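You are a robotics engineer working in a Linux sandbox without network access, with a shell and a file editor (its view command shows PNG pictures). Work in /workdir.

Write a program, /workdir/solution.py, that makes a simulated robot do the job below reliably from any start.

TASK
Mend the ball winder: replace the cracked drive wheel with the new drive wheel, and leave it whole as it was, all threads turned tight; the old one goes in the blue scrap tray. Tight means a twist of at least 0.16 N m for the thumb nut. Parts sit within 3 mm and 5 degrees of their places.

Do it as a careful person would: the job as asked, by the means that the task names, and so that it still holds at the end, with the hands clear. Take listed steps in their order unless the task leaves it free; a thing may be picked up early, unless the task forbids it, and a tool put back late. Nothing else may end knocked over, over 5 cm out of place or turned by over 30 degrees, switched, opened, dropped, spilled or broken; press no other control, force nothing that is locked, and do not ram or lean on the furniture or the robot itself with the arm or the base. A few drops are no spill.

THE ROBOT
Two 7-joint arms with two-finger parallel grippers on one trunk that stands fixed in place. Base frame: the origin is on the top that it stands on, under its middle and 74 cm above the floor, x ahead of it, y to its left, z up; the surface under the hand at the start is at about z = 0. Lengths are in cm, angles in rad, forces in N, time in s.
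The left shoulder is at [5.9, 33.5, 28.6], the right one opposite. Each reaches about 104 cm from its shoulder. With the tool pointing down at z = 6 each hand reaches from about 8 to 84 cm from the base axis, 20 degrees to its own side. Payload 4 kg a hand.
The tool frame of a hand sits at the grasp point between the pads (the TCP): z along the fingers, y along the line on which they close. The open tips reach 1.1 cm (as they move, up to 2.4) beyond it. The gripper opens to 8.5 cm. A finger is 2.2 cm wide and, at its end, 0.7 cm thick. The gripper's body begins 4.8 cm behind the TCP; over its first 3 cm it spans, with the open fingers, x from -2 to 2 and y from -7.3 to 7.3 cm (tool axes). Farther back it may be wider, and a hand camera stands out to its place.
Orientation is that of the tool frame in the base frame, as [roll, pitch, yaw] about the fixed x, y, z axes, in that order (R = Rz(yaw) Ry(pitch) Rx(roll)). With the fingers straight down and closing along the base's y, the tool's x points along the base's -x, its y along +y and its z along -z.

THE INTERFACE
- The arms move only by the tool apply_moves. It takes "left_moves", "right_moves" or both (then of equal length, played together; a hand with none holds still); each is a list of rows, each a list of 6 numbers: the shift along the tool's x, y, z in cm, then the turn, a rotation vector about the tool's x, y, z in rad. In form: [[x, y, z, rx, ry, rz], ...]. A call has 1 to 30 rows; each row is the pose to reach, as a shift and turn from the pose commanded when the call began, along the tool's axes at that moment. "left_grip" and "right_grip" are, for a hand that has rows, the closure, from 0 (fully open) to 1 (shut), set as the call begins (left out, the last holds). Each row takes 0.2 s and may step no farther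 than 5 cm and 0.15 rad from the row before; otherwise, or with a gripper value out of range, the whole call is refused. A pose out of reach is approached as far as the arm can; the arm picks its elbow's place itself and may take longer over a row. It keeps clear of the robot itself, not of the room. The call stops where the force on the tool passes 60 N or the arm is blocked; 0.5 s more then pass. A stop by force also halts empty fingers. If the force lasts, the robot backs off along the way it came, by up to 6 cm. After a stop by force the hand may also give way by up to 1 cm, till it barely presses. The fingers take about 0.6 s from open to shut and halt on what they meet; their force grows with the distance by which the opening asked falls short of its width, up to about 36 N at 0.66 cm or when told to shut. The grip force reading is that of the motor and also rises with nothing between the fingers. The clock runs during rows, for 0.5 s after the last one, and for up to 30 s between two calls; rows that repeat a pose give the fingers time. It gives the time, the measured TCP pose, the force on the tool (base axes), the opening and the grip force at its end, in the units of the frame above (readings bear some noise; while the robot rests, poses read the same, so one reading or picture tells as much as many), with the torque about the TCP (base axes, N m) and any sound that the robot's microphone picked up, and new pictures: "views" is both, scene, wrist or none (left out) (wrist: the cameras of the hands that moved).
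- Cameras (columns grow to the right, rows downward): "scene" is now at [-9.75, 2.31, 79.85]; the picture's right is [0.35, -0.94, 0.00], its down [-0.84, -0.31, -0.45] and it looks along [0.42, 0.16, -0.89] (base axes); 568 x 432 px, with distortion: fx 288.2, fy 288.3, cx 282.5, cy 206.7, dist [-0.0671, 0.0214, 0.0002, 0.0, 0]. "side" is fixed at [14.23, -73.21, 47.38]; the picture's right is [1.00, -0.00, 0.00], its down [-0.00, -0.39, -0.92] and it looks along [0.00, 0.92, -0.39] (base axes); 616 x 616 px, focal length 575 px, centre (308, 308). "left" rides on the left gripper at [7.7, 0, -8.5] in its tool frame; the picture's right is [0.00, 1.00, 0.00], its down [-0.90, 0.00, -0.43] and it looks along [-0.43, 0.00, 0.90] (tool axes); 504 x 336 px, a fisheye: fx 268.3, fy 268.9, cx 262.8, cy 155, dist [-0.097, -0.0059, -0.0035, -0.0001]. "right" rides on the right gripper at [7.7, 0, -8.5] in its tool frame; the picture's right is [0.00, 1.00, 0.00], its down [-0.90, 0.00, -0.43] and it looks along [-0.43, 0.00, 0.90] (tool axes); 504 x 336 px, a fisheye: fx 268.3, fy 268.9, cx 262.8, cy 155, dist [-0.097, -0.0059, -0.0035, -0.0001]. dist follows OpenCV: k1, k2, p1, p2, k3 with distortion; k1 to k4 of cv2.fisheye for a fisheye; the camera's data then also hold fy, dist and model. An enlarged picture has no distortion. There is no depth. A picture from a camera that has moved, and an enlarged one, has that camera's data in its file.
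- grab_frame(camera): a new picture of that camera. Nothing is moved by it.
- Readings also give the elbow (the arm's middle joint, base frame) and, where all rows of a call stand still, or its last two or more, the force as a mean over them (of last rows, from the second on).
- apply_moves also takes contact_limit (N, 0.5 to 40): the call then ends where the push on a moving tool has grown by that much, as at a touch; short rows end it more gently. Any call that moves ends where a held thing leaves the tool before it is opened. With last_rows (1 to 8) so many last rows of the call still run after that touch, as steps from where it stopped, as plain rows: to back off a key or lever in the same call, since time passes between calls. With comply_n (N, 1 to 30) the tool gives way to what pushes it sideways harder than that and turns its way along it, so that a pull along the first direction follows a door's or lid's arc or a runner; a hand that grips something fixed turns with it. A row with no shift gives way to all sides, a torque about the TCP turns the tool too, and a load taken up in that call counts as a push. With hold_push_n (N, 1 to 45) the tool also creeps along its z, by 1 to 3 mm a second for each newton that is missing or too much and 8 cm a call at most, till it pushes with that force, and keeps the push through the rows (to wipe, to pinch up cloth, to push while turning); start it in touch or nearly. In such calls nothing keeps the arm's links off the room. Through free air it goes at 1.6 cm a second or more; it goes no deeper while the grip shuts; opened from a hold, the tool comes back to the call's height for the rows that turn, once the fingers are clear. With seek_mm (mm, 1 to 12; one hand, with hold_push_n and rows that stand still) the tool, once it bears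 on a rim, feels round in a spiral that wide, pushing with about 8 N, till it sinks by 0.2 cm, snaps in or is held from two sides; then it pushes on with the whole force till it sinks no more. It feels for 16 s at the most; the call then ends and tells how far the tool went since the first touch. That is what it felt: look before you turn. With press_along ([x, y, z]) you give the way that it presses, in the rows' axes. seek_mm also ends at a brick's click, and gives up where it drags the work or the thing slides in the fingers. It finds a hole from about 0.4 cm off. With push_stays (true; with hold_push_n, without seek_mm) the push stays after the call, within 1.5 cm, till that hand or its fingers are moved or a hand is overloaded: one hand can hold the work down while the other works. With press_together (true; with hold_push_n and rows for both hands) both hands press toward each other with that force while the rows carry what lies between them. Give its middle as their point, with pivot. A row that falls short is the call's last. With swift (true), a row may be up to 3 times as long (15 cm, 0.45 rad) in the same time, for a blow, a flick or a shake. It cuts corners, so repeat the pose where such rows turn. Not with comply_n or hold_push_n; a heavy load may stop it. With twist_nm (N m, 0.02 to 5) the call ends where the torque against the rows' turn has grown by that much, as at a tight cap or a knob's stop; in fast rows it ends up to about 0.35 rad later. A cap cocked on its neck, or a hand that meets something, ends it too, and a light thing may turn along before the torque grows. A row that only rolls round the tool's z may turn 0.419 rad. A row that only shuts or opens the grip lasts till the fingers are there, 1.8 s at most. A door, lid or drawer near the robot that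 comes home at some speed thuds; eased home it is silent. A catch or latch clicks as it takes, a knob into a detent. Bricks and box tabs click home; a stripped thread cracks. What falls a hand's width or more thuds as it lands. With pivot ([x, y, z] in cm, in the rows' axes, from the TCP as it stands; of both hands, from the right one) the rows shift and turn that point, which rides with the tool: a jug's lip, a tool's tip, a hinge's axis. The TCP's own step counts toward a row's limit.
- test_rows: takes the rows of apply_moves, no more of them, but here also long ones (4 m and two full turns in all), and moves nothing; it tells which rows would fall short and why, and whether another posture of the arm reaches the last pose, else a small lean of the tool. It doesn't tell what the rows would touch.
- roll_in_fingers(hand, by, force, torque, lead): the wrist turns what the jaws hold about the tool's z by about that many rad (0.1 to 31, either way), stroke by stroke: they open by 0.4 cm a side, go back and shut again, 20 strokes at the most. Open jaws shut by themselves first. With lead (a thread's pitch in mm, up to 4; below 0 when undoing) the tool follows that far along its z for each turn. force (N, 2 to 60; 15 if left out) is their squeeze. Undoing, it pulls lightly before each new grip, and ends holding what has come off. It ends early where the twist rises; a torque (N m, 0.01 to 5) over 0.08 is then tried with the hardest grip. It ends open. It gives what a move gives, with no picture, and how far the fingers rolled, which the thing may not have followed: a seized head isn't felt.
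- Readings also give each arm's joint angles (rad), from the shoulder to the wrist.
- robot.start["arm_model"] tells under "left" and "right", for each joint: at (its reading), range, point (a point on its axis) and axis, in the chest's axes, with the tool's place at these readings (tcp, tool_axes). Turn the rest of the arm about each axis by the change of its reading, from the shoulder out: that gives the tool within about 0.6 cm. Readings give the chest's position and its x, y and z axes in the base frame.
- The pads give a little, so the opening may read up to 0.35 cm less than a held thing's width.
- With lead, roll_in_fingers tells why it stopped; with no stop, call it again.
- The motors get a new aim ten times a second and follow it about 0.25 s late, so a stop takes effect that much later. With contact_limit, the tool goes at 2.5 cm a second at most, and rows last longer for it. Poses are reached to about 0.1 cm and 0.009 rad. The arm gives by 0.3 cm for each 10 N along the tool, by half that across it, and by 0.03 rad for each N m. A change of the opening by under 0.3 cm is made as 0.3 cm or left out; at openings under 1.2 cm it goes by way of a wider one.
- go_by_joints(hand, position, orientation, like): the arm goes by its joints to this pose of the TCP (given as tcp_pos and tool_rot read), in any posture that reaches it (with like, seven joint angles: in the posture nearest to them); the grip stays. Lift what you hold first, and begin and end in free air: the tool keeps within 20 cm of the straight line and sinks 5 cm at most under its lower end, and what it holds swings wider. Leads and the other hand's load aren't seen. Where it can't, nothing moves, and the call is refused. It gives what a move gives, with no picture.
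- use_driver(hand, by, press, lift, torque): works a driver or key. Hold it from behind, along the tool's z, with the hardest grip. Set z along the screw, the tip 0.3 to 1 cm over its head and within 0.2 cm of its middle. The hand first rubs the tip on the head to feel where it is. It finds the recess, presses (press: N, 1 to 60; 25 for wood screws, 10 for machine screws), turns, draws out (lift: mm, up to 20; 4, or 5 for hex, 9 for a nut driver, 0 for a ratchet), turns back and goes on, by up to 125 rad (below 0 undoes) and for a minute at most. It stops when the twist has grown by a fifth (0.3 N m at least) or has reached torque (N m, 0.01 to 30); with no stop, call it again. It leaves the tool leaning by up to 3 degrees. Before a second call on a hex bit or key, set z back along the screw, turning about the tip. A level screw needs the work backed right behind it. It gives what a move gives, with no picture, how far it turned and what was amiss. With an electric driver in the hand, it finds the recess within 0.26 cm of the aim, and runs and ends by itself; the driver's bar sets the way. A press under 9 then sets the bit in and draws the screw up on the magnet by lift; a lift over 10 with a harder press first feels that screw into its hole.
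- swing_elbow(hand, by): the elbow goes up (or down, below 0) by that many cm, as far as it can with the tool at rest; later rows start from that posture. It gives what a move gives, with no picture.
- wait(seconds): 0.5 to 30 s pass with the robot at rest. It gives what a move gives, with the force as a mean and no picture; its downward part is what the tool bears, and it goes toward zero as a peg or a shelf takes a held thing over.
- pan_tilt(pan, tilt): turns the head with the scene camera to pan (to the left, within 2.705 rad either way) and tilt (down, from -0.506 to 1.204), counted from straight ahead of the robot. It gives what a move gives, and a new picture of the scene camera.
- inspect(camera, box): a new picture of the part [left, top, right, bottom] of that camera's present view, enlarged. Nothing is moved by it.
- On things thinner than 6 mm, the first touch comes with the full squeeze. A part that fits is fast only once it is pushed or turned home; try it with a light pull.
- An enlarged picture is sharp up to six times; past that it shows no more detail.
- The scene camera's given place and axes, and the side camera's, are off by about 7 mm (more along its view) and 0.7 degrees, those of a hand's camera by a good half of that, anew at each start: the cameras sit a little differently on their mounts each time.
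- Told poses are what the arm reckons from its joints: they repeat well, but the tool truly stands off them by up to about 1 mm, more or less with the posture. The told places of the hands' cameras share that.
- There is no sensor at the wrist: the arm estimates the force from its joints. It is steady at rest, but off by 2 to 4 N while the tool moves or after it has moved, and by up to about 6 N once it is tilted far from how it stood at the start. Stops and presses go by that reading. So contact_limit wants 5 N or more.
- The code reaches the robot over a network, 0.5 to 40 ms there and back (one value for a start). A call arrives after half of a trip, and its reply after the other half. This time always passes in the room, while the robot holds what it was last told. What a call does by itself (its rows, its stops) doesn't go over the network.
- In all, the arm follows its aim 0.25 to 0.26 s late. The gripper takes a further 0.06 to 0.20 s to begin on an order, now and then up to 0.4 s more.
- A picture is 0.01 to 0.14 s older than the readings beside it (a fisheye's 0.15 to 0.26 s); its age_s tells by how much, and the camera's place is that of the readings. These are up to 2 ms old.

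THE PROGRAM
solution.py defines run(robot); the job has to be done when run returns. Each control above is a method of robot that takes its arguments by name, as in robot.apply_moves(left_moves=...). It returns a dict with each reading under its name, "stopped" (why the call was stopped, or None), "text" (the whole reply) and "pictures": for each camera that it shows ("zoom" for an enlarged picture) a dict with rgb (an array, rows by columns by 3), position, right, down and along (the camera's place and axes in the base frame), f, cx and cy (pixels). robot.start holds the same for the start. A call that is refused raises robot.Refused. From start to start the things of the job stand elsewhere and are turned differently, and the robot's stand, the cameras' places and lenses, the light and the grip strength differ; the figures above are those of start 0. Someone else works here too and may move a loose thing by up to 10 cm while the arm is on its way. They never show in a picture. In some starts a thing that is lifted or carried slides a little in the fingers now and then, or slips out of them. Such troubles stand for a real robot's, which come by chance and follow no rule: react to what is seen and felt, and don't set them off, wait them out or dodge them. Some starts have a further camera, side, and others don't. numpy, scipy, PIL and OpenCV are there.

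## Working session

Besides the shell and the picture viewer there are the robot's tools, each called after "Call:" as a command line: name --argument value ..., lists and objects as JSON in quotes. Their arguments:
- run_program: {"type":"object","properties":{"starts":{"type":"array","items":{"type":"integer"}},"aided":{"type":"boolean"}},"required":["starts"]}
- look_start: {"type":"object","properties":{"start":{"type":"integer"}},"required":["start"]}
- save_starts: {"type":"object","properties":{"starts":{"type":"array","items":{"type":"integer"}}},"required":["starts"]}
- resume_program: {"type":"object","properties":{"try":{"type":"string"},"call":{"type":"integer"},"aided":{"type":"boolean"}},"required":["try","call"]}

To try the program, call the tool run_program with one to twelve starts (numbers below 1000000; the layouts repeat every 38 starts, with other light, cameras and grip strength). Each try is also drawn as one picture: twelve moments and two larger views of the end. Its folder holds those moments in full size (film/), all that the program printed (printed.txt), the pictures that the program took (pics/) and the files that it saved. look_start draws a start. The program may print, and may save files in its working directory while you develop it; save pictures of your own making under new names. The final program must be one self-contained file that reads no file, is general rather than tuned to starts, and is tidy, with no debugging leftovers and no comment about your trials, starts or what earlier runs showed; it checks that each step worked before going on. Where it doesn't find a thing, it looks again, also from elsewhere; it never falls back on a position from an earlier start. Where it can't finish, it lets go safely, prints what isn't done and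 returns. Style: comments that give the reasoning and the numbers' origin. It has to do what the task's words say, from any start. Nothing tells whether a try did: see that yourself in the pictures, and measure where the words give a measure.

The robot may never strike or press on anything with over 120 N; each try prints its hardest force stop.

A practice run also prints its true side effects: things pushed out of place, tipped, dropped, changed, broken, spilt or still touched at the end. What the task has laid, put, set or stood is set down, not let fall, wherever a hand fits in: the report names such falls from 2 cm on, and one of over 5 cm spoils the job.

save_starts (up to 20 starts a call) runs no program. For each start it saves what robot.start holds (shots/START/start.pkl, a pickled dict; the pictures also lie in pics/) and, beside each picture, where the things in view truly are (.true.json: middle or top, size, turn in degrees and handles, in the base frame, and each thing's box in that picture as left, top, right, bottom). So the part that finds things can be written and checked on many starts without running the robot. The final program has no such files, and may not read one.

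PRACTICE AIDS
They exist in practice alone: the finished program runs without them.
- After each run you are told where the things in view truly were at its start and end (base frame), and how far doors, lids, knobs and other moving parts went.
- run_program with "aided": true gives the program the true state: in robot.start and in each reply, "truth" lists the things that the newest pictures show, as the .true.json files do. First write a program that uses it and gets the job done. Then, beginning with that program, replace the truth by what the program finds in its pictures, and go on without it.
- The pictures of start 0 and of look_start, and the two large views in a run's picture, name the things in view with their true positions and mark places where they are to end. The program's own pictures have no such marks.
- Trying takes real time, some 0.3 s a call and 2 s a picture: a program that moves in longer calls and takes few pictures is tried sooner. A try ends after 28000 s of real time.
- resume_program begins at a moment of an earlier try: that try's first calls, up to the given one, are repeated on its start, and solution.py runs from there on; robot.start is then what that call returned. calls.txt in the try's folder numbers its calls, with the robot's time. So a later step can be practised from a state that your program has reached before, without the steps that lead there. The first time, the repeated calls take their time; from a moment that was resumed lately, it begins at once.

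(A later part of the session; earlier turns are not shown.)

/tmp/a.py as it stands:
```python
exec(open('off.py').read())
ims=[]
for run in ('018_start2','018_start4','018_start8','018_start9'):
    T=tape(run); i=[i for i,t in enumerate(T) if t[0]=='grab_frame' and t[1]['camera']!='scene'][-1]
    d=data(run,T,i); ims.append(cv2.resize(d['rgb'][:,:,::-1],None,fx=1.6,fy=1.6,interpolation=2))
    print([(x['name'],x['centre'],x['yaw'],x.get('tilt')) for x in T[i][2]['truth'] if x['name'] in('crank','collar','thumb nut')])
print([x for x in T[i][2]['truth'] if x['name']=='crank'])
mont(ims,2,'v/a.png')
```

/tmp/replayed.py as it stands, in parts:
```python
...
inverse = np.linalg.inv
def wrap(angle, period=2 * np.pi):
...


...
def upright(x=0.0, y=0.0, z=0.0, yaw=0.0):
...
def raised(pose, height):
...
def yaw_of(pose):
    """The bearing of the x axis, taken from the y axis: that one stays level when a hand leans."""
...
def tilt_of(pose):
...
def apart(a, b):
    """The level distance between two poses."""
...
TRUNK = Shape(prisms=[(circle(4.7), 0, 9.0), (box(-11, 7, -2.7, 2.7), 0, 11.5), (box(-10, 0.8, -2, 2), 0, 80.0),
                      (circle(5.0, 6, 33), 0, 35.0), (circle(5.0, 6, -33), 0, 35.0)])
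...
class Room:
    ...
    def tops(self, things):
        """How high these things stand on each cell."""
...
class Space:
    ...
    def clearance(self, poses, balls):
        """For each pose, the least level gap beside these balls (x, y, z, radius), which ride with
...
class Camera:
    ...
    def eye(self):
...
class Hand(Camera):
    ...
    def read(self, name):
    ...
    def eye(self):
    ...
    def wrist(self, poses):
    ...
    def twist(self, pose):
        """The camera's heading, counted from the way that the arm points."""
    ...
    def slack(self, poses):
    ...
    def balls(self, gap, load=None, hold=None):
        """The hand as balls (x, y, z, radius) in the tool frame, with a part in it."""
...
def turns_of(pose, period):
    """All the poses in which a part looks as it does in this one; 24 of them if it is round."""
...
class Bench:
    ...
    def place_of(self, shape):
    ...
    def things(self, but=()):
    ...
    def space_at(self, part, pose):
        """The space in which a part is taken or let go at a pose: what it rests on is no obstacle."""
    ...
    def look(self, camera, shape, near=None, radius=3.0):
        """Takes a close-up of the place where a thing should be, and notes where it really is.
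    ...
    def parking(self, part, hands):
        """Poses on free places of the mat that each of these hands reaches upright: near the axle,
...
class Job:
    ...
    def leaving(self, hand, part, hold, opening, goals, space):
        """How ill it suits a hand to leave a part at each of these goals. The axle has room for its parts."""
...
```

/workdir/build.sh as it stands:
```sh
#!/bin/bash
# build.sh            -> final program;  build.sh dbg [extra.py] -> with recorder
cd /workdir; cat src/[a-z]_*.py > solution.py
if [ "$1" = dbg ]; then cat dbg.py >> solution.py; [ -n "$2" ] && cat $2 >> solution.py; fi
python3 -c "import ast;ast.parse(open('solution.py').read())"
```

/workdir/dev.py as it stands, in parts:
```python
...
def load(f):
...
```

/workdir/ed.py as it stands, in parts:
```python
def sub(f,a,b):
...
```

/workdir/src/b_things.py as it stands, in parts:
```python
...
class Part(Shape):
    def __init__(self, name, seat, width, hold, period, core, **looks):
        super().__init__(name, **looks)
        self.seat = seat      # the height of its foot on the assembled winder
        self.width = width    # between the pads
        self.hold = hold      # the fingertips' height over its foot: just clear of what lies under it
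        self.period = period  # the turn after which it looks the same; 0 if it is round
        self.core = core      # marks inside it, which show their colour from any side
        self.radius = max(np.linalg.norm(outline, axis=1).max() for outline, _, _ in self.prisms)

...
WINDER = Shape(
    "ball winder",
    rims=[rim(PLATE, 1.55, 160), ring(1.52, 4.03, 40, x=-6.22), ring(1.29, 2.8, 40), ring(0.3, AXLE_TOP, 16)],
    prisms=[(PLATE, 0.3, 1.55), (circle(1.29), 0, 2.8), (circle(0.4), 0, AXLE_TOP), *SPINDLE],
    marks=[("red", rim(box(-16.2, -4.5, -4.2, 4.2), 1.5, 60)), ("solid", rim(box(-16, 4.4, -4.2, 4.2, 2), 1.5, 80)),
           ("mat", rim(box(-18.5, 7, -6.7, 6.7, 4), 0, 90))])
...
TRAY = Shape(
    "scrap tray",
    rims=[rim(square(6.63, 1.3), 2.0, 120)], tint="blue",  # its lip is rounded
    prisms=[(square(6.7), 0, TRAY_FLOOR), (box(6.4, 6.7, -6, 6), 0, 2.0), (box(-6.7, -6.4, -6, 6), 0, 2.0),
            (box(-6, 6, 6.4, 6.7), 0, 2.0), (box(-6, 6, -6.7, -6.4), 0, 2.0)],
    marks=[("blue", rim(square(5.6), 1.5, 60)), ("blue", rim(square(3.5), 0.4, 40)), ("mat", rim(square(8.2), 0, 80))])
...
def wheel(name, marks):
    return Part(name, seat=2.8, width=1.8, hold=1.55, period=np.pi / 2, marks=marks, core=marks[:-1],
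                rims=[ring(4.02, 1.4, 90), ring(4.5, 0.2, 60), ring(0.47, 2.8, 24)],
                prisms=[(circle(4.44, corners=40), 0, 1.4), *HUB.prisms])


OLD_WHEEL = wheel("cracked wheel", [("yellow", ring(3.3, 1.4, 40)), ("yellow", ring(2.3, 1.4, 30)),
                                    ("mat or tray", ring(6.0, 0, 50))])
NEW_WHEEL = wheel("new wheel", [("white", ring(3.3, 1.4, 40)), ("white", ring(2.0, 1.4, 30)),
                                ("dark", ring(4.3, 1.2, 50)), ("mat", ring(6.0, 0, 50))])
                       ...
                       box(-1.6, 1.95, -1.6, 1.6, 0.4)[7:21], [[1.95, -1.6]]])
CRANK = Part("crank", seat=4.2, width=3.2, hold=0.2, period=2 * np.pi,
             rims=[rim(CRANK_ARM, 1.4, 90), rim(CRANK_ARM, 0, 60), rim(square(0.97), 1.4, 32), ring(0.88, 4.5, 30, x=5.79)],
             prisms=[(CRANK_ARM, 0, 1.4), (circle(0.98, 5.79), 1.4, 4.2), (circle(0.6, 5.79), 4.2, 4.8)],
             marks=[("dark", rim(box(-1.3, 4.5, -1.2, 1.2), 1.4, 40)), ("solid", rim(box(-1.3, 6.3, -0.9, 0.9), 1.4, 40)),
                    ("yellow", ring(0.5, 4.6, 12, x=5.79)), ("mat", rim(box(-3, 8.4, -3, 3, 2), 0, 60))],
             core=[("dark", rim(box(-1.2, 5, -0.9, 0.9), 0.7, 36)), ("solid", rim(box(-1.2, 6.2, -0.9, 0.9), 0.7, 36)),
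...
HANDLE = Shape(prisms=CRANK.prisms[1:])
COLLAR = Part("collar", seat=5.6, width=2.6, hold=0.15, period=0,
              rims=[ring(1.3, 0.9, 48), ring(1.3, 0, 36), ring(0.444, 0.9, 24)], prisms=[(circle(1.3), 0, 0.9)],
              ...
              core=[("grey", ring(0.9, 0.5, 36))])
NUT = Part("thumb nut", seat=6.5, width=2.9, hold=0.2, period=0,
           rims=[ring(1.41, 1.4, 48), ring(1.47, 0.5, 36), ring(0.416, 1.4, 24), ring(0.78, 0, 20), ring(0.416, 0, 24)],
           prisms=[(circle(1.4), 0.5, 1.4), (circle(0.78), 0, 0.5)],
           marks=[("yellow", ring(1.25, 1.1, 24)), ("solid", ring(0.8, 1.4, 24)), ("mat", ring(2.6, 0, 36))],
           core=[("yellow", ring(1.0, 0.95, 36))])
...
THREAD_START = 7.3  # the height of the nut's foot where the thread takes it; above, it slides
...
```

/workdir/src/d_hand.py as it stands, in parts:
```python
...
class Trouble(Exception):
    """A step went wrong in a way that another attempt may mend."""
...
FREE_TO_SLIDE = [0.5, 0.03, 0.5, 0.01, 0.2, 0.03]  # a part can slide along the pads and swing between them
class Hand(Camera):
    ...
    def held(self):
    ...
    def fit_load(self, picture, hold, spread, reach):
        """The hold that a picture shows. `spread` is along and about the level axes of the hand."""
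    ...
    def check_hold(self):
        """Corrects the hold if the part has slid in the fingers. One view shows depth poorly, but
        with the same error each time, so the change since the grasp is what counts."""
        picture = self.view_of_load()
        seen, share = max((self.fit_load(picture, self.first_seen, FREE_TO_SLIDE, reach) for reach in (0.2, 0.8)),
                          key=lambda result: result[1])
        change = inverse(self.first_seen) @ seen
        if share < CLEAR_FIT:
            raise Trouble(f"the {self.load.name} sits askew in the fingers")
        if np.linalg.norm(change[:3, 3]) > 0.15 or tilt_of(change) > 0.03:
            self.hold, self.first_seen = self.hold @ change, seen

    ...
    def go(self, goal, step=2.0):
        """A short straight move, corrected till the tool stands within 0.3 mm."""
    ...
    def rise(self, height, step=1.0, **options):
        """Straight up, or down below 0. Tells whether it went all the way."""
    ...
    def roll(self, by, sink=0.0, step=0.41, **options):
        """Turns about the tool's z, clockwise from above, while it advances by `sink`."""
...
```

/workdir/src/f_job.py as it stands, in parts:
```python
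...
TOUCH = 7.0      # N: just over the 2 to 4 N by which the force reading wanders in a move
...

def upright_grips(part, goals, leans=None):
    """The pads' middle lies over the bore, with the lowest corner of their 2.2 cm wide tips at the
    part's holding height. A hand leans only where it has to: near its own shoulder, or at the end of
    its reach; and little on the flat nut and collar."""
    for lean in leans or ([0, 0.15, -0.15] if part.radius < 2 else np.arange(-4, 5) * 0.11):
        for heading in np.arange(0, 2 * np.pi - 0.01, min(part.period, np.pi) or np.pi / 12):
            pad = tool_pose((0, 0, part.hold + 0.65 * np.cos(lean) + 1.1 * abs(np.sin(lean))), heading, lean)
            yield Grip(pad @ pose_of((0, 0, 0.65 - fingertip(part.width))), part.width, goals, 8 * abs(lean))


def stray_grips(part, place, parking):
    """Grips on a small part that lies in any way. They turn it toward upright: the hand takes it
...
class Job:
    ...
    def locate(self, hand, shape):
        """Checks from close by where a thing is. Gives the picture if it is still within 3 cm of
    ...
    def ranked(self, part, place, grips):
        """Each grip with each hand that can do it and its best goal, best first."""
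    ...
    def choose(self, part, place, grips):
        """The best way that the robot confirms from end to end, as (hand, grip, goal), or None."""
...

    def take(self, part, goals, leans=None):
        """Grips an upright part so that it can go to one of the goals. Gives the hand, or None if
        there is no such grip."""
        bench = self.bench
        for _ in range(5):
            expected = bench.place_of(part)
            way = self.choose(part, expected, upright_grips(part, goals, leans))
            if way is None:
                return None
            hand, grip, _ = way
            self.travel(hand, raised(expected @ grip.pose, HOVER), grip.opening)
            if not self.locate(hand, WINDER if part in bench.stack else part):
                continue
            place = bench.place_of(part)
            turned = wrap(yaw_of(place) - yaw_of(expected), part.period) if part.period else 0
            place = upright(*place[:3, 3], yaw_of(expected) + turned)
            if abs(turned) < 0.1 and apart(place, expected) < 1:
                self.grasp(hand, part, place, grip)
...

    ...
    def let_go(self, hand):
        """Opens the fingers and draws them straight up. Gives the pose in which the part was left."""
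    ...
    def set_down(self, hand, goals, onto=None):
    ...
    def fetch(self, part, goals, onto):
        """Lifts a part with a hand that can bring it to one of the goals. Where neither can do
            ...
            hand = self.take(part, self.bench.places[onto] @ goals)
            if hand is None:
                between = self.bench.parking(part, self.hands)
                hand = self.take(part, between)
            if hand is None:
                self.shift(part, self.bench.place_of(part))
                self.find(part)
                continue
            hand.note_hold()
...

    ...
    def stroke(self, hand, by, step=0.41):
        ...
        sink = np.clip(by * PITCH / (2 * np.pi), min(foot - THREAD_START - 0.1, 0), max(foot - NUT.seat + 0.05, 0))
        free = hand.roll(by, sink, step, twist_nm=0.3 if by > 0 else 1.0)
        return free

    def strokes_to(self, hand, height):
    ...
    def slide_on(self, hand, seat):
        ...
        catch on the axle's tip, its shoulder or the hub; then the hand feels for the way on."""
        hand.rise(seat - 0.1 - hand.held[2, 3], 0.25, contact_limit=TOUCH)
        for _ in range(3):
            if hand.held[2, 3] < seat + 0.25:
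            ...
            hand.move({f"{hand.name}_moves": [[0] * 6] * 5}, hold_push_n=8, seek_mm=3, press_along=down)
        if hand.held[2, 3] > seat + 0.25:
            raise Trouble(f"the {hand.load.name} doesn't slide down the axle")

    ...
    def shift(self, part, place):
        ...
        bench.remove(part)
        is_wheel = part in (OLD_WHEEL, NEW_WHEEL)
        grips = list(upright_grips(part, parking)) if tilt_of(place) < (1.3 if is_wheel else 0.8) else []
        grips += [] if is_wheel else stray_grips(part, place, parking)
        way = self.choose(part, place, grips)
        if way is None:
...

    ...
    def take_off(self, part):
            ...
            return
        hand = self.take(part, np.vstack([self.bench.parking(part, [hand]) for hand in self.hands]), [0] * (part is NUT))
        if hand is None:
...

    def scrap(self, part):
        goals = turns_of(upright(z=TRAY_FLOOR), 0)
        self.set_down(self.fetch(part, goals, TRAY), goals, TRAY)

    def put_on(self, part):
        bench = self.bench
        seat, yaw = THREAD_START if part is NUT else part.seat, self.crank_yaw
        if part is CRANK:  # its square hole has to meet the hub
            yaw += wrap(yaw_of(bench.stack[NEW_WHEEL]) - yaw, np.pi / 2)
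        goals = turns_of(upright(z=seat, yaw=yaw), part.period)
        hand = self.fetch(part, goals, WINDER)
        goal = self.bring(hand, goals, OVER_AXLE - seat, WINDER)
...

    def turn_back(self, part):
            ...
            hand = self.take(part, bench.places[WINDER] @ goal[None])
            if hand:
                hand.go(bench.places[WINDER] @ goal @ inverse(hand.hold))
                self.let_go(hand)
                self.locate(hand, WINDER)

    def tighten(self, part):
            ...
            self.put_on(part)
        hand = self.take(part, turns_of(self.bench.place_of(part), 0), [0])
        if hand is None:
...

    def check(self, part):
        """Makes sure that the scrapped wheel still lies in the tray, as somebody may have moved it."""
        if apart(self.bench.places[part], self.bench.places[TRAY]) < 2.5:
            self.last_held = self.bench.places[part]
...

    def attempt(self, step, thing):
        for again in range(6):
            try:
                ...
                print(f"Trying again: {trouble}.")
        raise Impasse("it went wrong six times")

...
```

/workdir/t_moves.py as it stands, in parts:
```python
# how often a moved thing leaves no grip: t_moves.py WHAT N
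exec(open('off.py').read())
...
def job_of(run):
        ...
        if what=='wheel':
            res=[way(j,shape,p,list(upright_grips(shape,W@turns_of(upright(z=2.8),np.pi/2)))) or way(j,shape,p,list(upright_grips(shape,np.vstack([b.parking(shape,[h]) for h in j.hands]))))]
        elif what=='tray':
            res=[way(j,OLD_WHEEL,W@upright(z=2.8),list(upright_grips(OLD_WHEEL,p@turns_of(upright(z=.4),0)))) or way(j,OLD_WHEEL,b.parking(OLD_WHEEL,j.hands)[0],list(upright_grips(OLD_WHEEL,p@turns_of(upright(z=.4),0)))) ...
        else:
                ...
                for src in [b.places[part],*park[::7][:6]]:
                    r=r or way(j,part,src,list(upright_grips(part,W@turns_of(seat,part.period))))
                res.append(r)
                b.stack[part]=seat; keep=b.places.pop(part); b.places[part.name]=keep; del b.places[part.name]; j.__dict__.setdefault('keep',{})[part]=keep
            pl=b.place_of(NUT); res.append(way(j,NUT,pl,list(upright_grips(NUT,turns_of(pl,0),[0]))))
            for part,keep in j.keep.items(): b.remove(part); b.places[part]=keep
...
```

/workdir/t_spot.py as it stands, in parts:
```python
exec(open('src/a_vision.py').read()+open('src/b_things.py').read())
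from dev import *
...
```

```bash
cd /workdir; cp -r src src_023; python - <<'E'
from ed import sub
sub('b_things.py','''    def __init__(self, name, seat, width, hold, period, core, **looks):''','''    def __init__(self, name, seat, width, hold, lean, period, core, **looks):''')
sub('b_things.py','''        self.period = period  #''','''        self.lean = lean      # how far the hand may lean before its pads have too little of it
        self.period = period  #''')
sub('b_things.py','hold=1.55, period','hold=1.55, lean=0.44, period')
sub('b_things.py','width=3.2, hold=0.2, period','width=3.2, hold=0.2, lean=0.44, period')
sub('b_things.py','hold=0.15, period','hold=0.15, lean=0.15, period')
sub('b_things.py','width=2.9, hold=0.2, period','width=2.9, hold=0.2, lean=0.15, period')
sub('f_job.py','''def upright_grips(part, goals, leans=None):''','''def upright_grips(part, goals, most_lean):''')
sub('f_job.py','''    its reach; and little on the flat nut and collar."""
    for lean in leans or ([0, 0.15, -0.15] if part.radius < 2 else np.arange(-4, 5) * 0.11):''','''    its reach."""
    for lean in np.linspace(-most_lean, most_lean, 2 * round(most_lean / 0.115) + 1):''')
sub('f_job.py','''    def take(self, part, goals, leans=None):''','''    def take(self, part, goals):''')
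sub('f_job.py','''        bench = self.bench
        for _ in range(5):
            expected = bench.place_of(part)
            way = self.choose(part, expected, upright_grips(part, goals, leans))''','''        bench = self.bench
        most_lean = 0 if part is NUT and part in bench.stack else part.lean  # the wrist has to turn about the thread
        for _ in range(5):
            expected = bench.place_of(part)
            way = self.choose(part, expected, upright_grips(part, goals, most_lean))''')
sub('f_job.py','abs(turned) < 0.1 and','abs(turned) < 0.2 and')
sub('f_job.py','''        is_wheel = part in (OLD_WHEEL, NEW_WHEEL)
        grips = list(upright_grips(part, parking)) if tilt_of(place) < (1.3 if is_wheel else 0.8) else []
        grips += [] if is_wheel else stray_grips(part, place, parking)
''','''        if part in (OLD_WHEEL, NEW_WHEEL):  # only its hub fits the fingers; beside a pedestal that takes a steep lean
            grips = list(upright_grips(part, parking, 0.66)) * int(tilt_of(place) < 1.3)
        else:
            grips = list(upright_grips(part, parking, part.lean)) * int(tilt_of(place) < 0.8)
            grips += stray_grips(part, place, parking)
''')
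sub('f_job.py',''' for hand in self.hands]), [0] * (part is NUT))''',''' for hand in self.hands]))''')
sub('f_job.py','''turns_of(self.bench.place_of(part), 0), [0])''','''turns_of(self.bench.place_of(part), 0))''')
sub('f_job.py','''        free = hand.roll(by, sink, step, twist_nm=0.3 if by > 0 else 1.0)
        return free
''','''        return hand.roll(by, sink, step, twist_nm=0.3 if by > 0 else 1.0)
''')
sub('f_job.py','''        hand.rise(seat - 0.1 - hand.held[2, 3], 0.25, contact_limit=TOUCH)
        for _ in range(3):''','''        if hand.rise(seat - 0.7 - hand.held[2, 3], 0.25, contact_limit=TOUCH):
            raise Trouble(f"nothing bears the {hand.load.name} at its seat")
        for _ in range(3):''')
sub('f_job.py','''        if hand.held[2, 3] > seat + 0.25:
            raise''','''        if hand.held[2, 3] > seat + 0.65:  # it catches 0.9 cm or more over its seat; less is a slide in the fingers
            raise''')
sub('f_job.py','''        self.set_down(self.fetch(part, goals, TRAY), goals, TRAY)
''','''        hand = self.fetch(part, goals, TRAY)
        self.set_down(hand, goals, TRAY)
        self.bench.look(hand, TRAY, radius=11)
        if apart(self.bench.places[part], self.bench.places[TRAY]) > 2.5:
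            raise Trouble(f"the {part.name} has missed the tray")
''')
sub('f_job.py','''        """Makes sure that the scrapped wheel still lies in the tray, as somebody may have moved it."""
        if apart(''','''        """Makes sure that the scrapped wheel still lies in the tray, as somebody may have moved it."""
        if apart(''')
sub('f_job.py','''        seat, yaw = THREAD_START if part is NUT else part.seat, self.crank_yaw
        if part is CRANK:  # its square hole has to meet the hub
            yaw += wrap(yaw_of(bench.stack[NEW_WHEEL]) - yaw, np.pi / 2)
        goals = turns_of(upright(z=seat, yaw=yaw), part.period)
''','''        seat = THREAD_START if part is NUT else part.seat
        goals = turns_of(upright(z=seat, yaw=self.crank_yaw), part.period)
        if part is CRANK:  # its square hole has to meet the hub; any quarter turn does where a hand lacks room
            goals = goals @ upright(yaw=wrap(yaw_of(bench.stack[NEW_WHEEL]) - self.crank_yaw, np.pi / 2))
            there = bench.places[WINDER] @ goals
            if not self.ranked(part, there[0], upright_grips(part, there, part.lean)):
                goals = turns_of(goals[0], np.pi / 2)
''')
sub('f_job.py','''            if hand:
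                hand.go(bench.places[WINDER] @ goal @ inverse(hand.hold))
                self.let_go(hand)
                self.locate(hand, WINDER)
''','''            if hand is None:
                print("Not done: the crank points another way than before, as a hand has no room to turn it back.")
                return
            hand.go(bench.places[WINDER] @ goal @ inverse(hand.hold))
            self.let_go(hand)
            self.locate(hand, WINDER)
''')
sub('f_job.py','for again in range(6):','for again in range(10):')
sub('f_job.py','it went wrong six times','it went wrong ten times')
sub('d_hand.py','''        seen, share = max((self.fit_load(picture, self.first_seen, FREE_TO_SLIDE, reach) for reach in (0.2, 0.8)),
                          key=lambda result: result[1])
''','''        seen, share = max((self.fit_load(picture, self.first_seen @ upright(z=-slide), FREE_TO_SLIDE, reach)
                           for slide in (0, 0.3, 0.6) for reach in (0.2, 0.8)), key=lambda result: result[1])
''')
E
python - <<'E'
import numpy as np
for m in (0,0.15,0.44,0.66): print(np.linspace(-m,m,2*round(m/0.115)+1))
E
grep -h "slide_on" runs/023*/log.txt | cut -c1-100 | awk '{print $5,$(NF)}' | sort -n | tr '\n' ';'
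```

```text
[0.]
[-0.15  0.    0.15]
[-0.44 -0.33 -0.22 -0.11  0.    0.11  0.22  0.33  0.44]
[-0.66 -0.55 -0.44 -0.33 -0.22 -0.11  0.    0.11  0.22  0.33  0.44  0.55
  0.66]
2.75 2.3];2.76 0.4];2.78 -0.2];2.78 2.3];2.79 1.9];2.80 0.5];2.80 3.2];2.81 -0.2];2.81 0.0];2.81 0.2];2.81 0.9];4.16 5.0];4.17 5.2];4.18 3.6];4.18 4.3];4.19 4.6];4.20 2.7];4.20 5.7];4.21 1.5];4.22 2.6];4.23 2.0];5.56 2.1];5.57 0.1];5.57 3.1];5.59 3.0];5.59 3.6];5.59 3.9];5.60 1.7];5.61 2.8];5.62 3.0];5.66 3.1];7.20 1.1];7.25 0.1];7.26 0.1];7.27 -1.7];7.28 2.9];7.28 2.9];7.29 1.7];7.29 3.0];7.30 1.0];7.30 3.4];
```

```bash
cd /workdir; python - <<'E'
s=open('t_moves.py').read()
s=s.replace("np.pi/2)))) or way(j,shape,p,list(upright_grips(shape,np.vstack([b.parking(shape,[h]) for h in j.hands]))))","np.pi/2),.44))) or way(j,shape,p,list(upright_grips(shape,np.vstack([b.parking(shape,[h]) for h in j.hands]),.66)))")
s=s.replace("turns_of(upright(z=.4),0))","turns_of(upright(z=.4),0),.44)").replace("W@turns_of(seat,part.period))","W@turns_of(seat,part.period),part.lean)").replace("turns_of(pl,0),[0])","turns_of(pl,0),0)")
open('t_moves.py','w').write(s)
E
cat > /tmp/q.py <<'E'
exec(open('t_moves.py').read().split("if __name__")[0])
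j=job_of('023_start171'); b=j.bench; b.stack={NEW_WHEEL:upright(z=2.8)}; del b.places[NEW_WHEEL]
b.places[WINDER]=upright(10.8,-6.52,0,np.radians(-148.6)); b.places[CRANK]=upright(30,-18,0,1.0)
there=b.places[WINDER]@upright(z=4.2)[None]
print(len(j.ranked(CRANK,there[0],upright_grips(CRANK,there,.44))))
print(way(j,CRANK,b.places[CRANK],list(upright_grips(CRANK,turns_of(there[0],np.pi/2),.44))))
E
python /tmp/q.py; (python t_moves.py wheel 30) > /tmp/m1.txt 2>&1 & (python t_moves.py tray 12) > /tmp/m2.txt 2>&1; wait; cat /tmp/m1.txt /tmp/m2.txt
```

```text
0
l0.11
023_start157 (21.1 34.6 | 1) -> (14.9 38.4 | 1) [None]
023_start157 (21.1 34.6 | 1) -> (30.0 39.2 | 1) [None]
023_start157 (21.1 34.6 | 1) -> (30.0 37.3 | 1) [None]
023_start157 (21.1 34.6 | 1) -> (30.4 37.1 | 1) [None]
023_start159 (0.3 -21.4 | 1) -> (-6.7 -22.8 | 1) [None]
023_start159 (0.3 -21.4 | 1) -> (-4.2 -27.3 | 1) [None]
023_start159 (0.3 -21.4 | 1) -> (-6.4 -26.6 | 1) [None]
023_start171 (8.3 -19.7 | -3) -> (0.1 -21.1 | -3) [None]
023_start171 (8.3 -19.7 | -3) -> (-1.3 -22.1 | -3) [None]
wheel bad 9 of 360
023_start153 (20.1 24.6 | 90) -> (24.3 19.2 | 90) [None]
tray bad 1 of 144
```

```bash
cd /workdir; cat > /tmp/q.py <<'E'
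exec(open('t_moves.py').read().split("if __name__")[0])
ims=[]
for run,xy in (('157',(30,39.2)),('157',(14.9,38.4)),('171',(0.1,-21.1)),('159',(-4.2,-27.3))):
    j=job_of('023_start'+run); b=j.bench; part=NEW_WHEEL; place=b.places[part]=upright(*xy,0,0)
    parking=np.vstack([b.parking(part,[h]) for h in j.hands]); grips=list(upright_grips(part,parking,.66))
    here=b.space_at(part,place); there=b.space_at(part,parking[0]); print(run,xy,len(j.ranked(part,place,grips)))
    for h in j.hands:
        for g in grips:
            st=place@g.pose
            sl=min(h.slack(st),h.slack(raised(st,8))); cl=here.clearance(st[None],h.balls(g.opening))[0]
            nb=np.linalg.norm((h.wrist(st)-h.shoulder*[1,-1,1])[:2])
            lv=j.leaving(h,part,inverse(g.pose),g.opening,g.goals,there)
            if sl>0 and abs(h.twist(st))<2.75 and cl>-2.2: print('  ',h.name,'head %.0f lean %.2f slack %.1f twist %.2f clear %.1f nb %.1f leave %.1f'%(np.degrees(yaw_of(st)),np.arcsin(-st[2,0]),sl,h.twist(st),cl,nb,lv.min()))
    H=np.maximum(b.room.height,b.room.tops([(TRUNK,np.eye(4)),*b.things()]))
    ims.append(cv2.applyColorMap(cv2.resize(np.clip(H*9,0,255).astype(np.uint8)[::-1,::-1],None,fx=2,fy=2,interpolation=cv2.INTER_NEAREST),cv2.COLORMAP_TURBO))
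cv2.imwrite('v/a.png',np.vstack([np.hstack(ims[:2]),np.hstack(ims[2:])]))
E
python /tmp/q.py
```

```text
157 (30, 39.2) 0
   left head 90 lean 0.66 slack 10.1 twist 0.74 clear -2.0 nb 95.4 leave 0.0
   left head 270 lean 0.66 slack 2.2 twist -1.05 clear -1.0 nb 57.4 leave 0.0
   left head 90 lean 0.55 slack 8.0 twist 0.80 clear -2.0 nb 92.5 leave 0.0
   left head 270 lean 0.55 slack 0.9 twist -1.14 clear -1.0 nb 60.1 leave 0.0
   left head 90 lean 0.44 slack 6.1 twist 0.87 clear -2.0 nb 89.4 leave 0.0
   left head 90 lean 0.33 slack 4.2 twist 0.96 clear -2.0 nb 86.2 leave 0.0
   left head 90 lean 0.22 slack 2.6 twist 1.06 clear -2.0 nb 82.9 leave 0.0
   left head 90 lean 0.11 slack 1.2 twist 1.18 clear -1.5 nb 79.5 leave 0.0
   left head 90 lean -0.00 slack 0.1 twist 1.32 clear -1.0 nb 76.1 leave 0.0
   left head 270 lean -0.00 slack 0.1 twist -1.82 clear -1.0 nb 76.1 leave 0.0
   left head 270 lean -0.11 slack 1.2 twist -1.96 clear -1.5 nb 79.5 leave 0.0
   left head 270 lean -0.22 slack 2.6 twist -2.08 clear -2.0 nb 82.9 leave 0.0
   left head 270 lean -0.33 slack 4.2 twist -2.18 clear -2.0 nb 86.2 leave 0.1
   left head 270 lean -0.44 slack 6.1 twist -2.27 clear -2.0 nb 89.4 leave 0.1
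   left head 90 lean -0.55 slack 0.9 twist 2.00 clear -1.0 nb 60.1 leave 0.9
   left head 270 lean -0.55 slack 8.0 twist -2.34 clear -2.0 nb 92.5 leave 0.9
   left head 90 lean -0.66 slack 2.2 twist 2.10 clear -1.0 nb 57.4 leave 1.1
   left head 270 lean -0.66 slack 10.1 twist -2.40 clear -2.0 nb 95.4 leave 1.1
   right head 270 lean 0.66 slack 14.1 twist -2.71 clear -1.0 nb 27.7 leave 0.0
   right head 270 lean 0.55 slack 11.1 twist -2.73 clear -1.0 nb 26.4 leave 0.0
   right head 90 lean -0.22 slack 1.3 twist 0.35 clear -1.0 nb 24.0 leave 0.0
   right head 90 lean -0.33 slack 4.7 twist 0.37 clear -1.0 nb 24.4 leave 0.0
   right head 90 lean -0.44 slack 7.9 twist 0.39 clear -1.0 nb 25.2 leave 0.0
   right head 90 lean -0.55 slack 11.1 twist 0.41 clear -1.0 nb 26.4 leave 0.0
   right head 90 lean -0.66 slack 14.1 twist 0.43 clear -1.0 nb 27.7 leave 0.0
157 (14.9, 38.4) 0
   left head 90 lean 0.66 slack 1.5 twist 0.34 clear -0.5 nb 91.9 leave 0.0
   left head 0 lean 0.55 slack 1.2 twist -0.20 clear -2.2 nb 76.0 leave 0.0
171 (0.1, -21.1) 4
   left head 0 lean 0.66 slack 15.5 twist 1.31 clear -1.0 nb 18.5 leave 0.0
   left head 0 lean 0.55 slack 15.8 twist 1.37 clear -1.0 nb 16.4 leave 0.0
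   left head 0 lean 0.44 slack 16.1 twist 1.42 clear -0.8 nb 14.4 leave 0.0
   left head 0 lean 0.33 slack 16.2 twist 1.48 clear -0.5 nb 12.8 leave 0.0
   left head 0 lean 0.22 slack 16.2 twist 1.55 clear -0.2 nb 12.0 leave 0.0
   left head 0 lean 0.11 slack 16.0 twist 1.61 clear -0.4 nb 12.1 leave 0.0
   left head 270 lean 0.11 slack 12.3 twist 0.10 clear -2.0 nb 10.2 leave 0.0
   left head 0 lean -0.00 slack 15.7 twist 1.68 clear -1.4 nb 13.3 leave 0.0
   left head 270 lean -0.00 slack 15.7 twist 0.11 clear -1.0 nb 13.3 leave 0.0
   left head 270 lean -0.11 slack 19.2 twist 0.12 clear -1.0 nb 16.6 leave 0.0
   left head 180 lean -0.22 slack 16.2 twist -1.59 clear -1.1 nb 12.0 leave 0.0
   left head 270 lean -0.22 slack 22.2 twist 0.13 clear -1.0 nb 19.9 leave 0.0
   left head 180 lean -0.33 slack 16.2 twist -1.66 clear -0.5 nb 12.8 leave 0.0
   left head 270 lean -0.33 slack 18.7 twist 0.13 clear -1.0 nb 23.3 leave 0.0
   left head 180 lean -0.44 slack 16.1 twist -1.72 clear -0.8 nb 14.4 leave 0.0
   left head 270 lean -0.44 slack 15.2 twist 0.15 clear -1.8 nb 26.5 leave 0.0
   left head 180 lean -0.55 slack 15.8 twist -1.78 clear -1.0 nb 16.4 leave 0.0
   left head 180 lean -0.66 slack 15.5 twist -1.83 clear -1.0 nb 18.5 leave 0.0
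   right head 90 lean 0.44 slack 1.3 twist -0.22 clear -1.8 nb 40.6 leave 0.0
159 (-4.2, -27.3) 0
   left head 270 lean 0.11 slack 5.7 twist 0.16 clear -2.2 nb 10.4 leave 0.0
   left head 0 lean -0.00 slack 9.2 twist 1.74 clear -1.6 nb 11.7 leave 0.0
   left head 270 lean -0.00 slack 9.2 twist 0.17 clear -1.1 nb 11.7 leave 0.0
   left head 270 lean -0.11 slack 12.6 twist 0.18 clear -0.5 nb 13.8 leave 0.0
   left head 270 lean -0.22 slack 16.1 twist 0.19 clear -0.5 nb 16.4 leave 0.0
   left head 270 lean -0.33 slack 19.7 twist 0.20 clear -0.5 nb 19.2 leave 0.0
   left head 270 lean -0.44 slack 22.1 twist 0.22 clear -0.5 nb 22.1 leave 0.0
   left head 270 lean -0.55 slack 18.9 twist 0.23 clear -0.5 nb 25.0 leave 0.0
   left head 270 lean -0.66 slack 16.0 twist 0.25 clear -1.2 nb 27.7 leave 0.0
   right head 90 lean 0.66 slack 2.2 twist -0.38 clear -1.2 nb 41.5 leave 0.0
```

View /workdir/v/a.png

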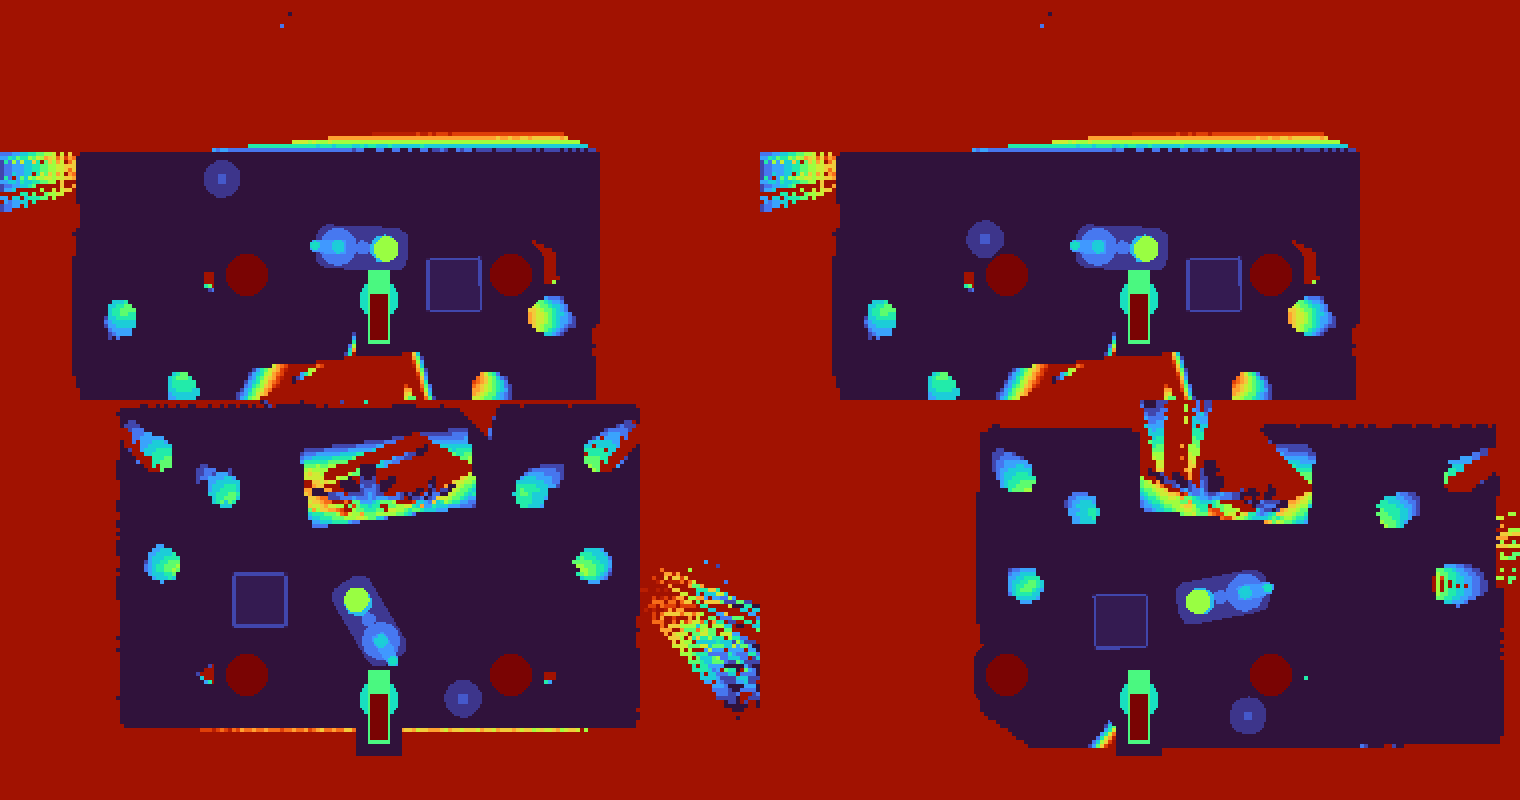

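```bash
cd /workdir; ./build.sh dbg; python -m pyflakes solution.py 2>/dev/null | head; python -c "import ast;ast.parse(open('solution.py').read())"
```

```text
(no output)
```

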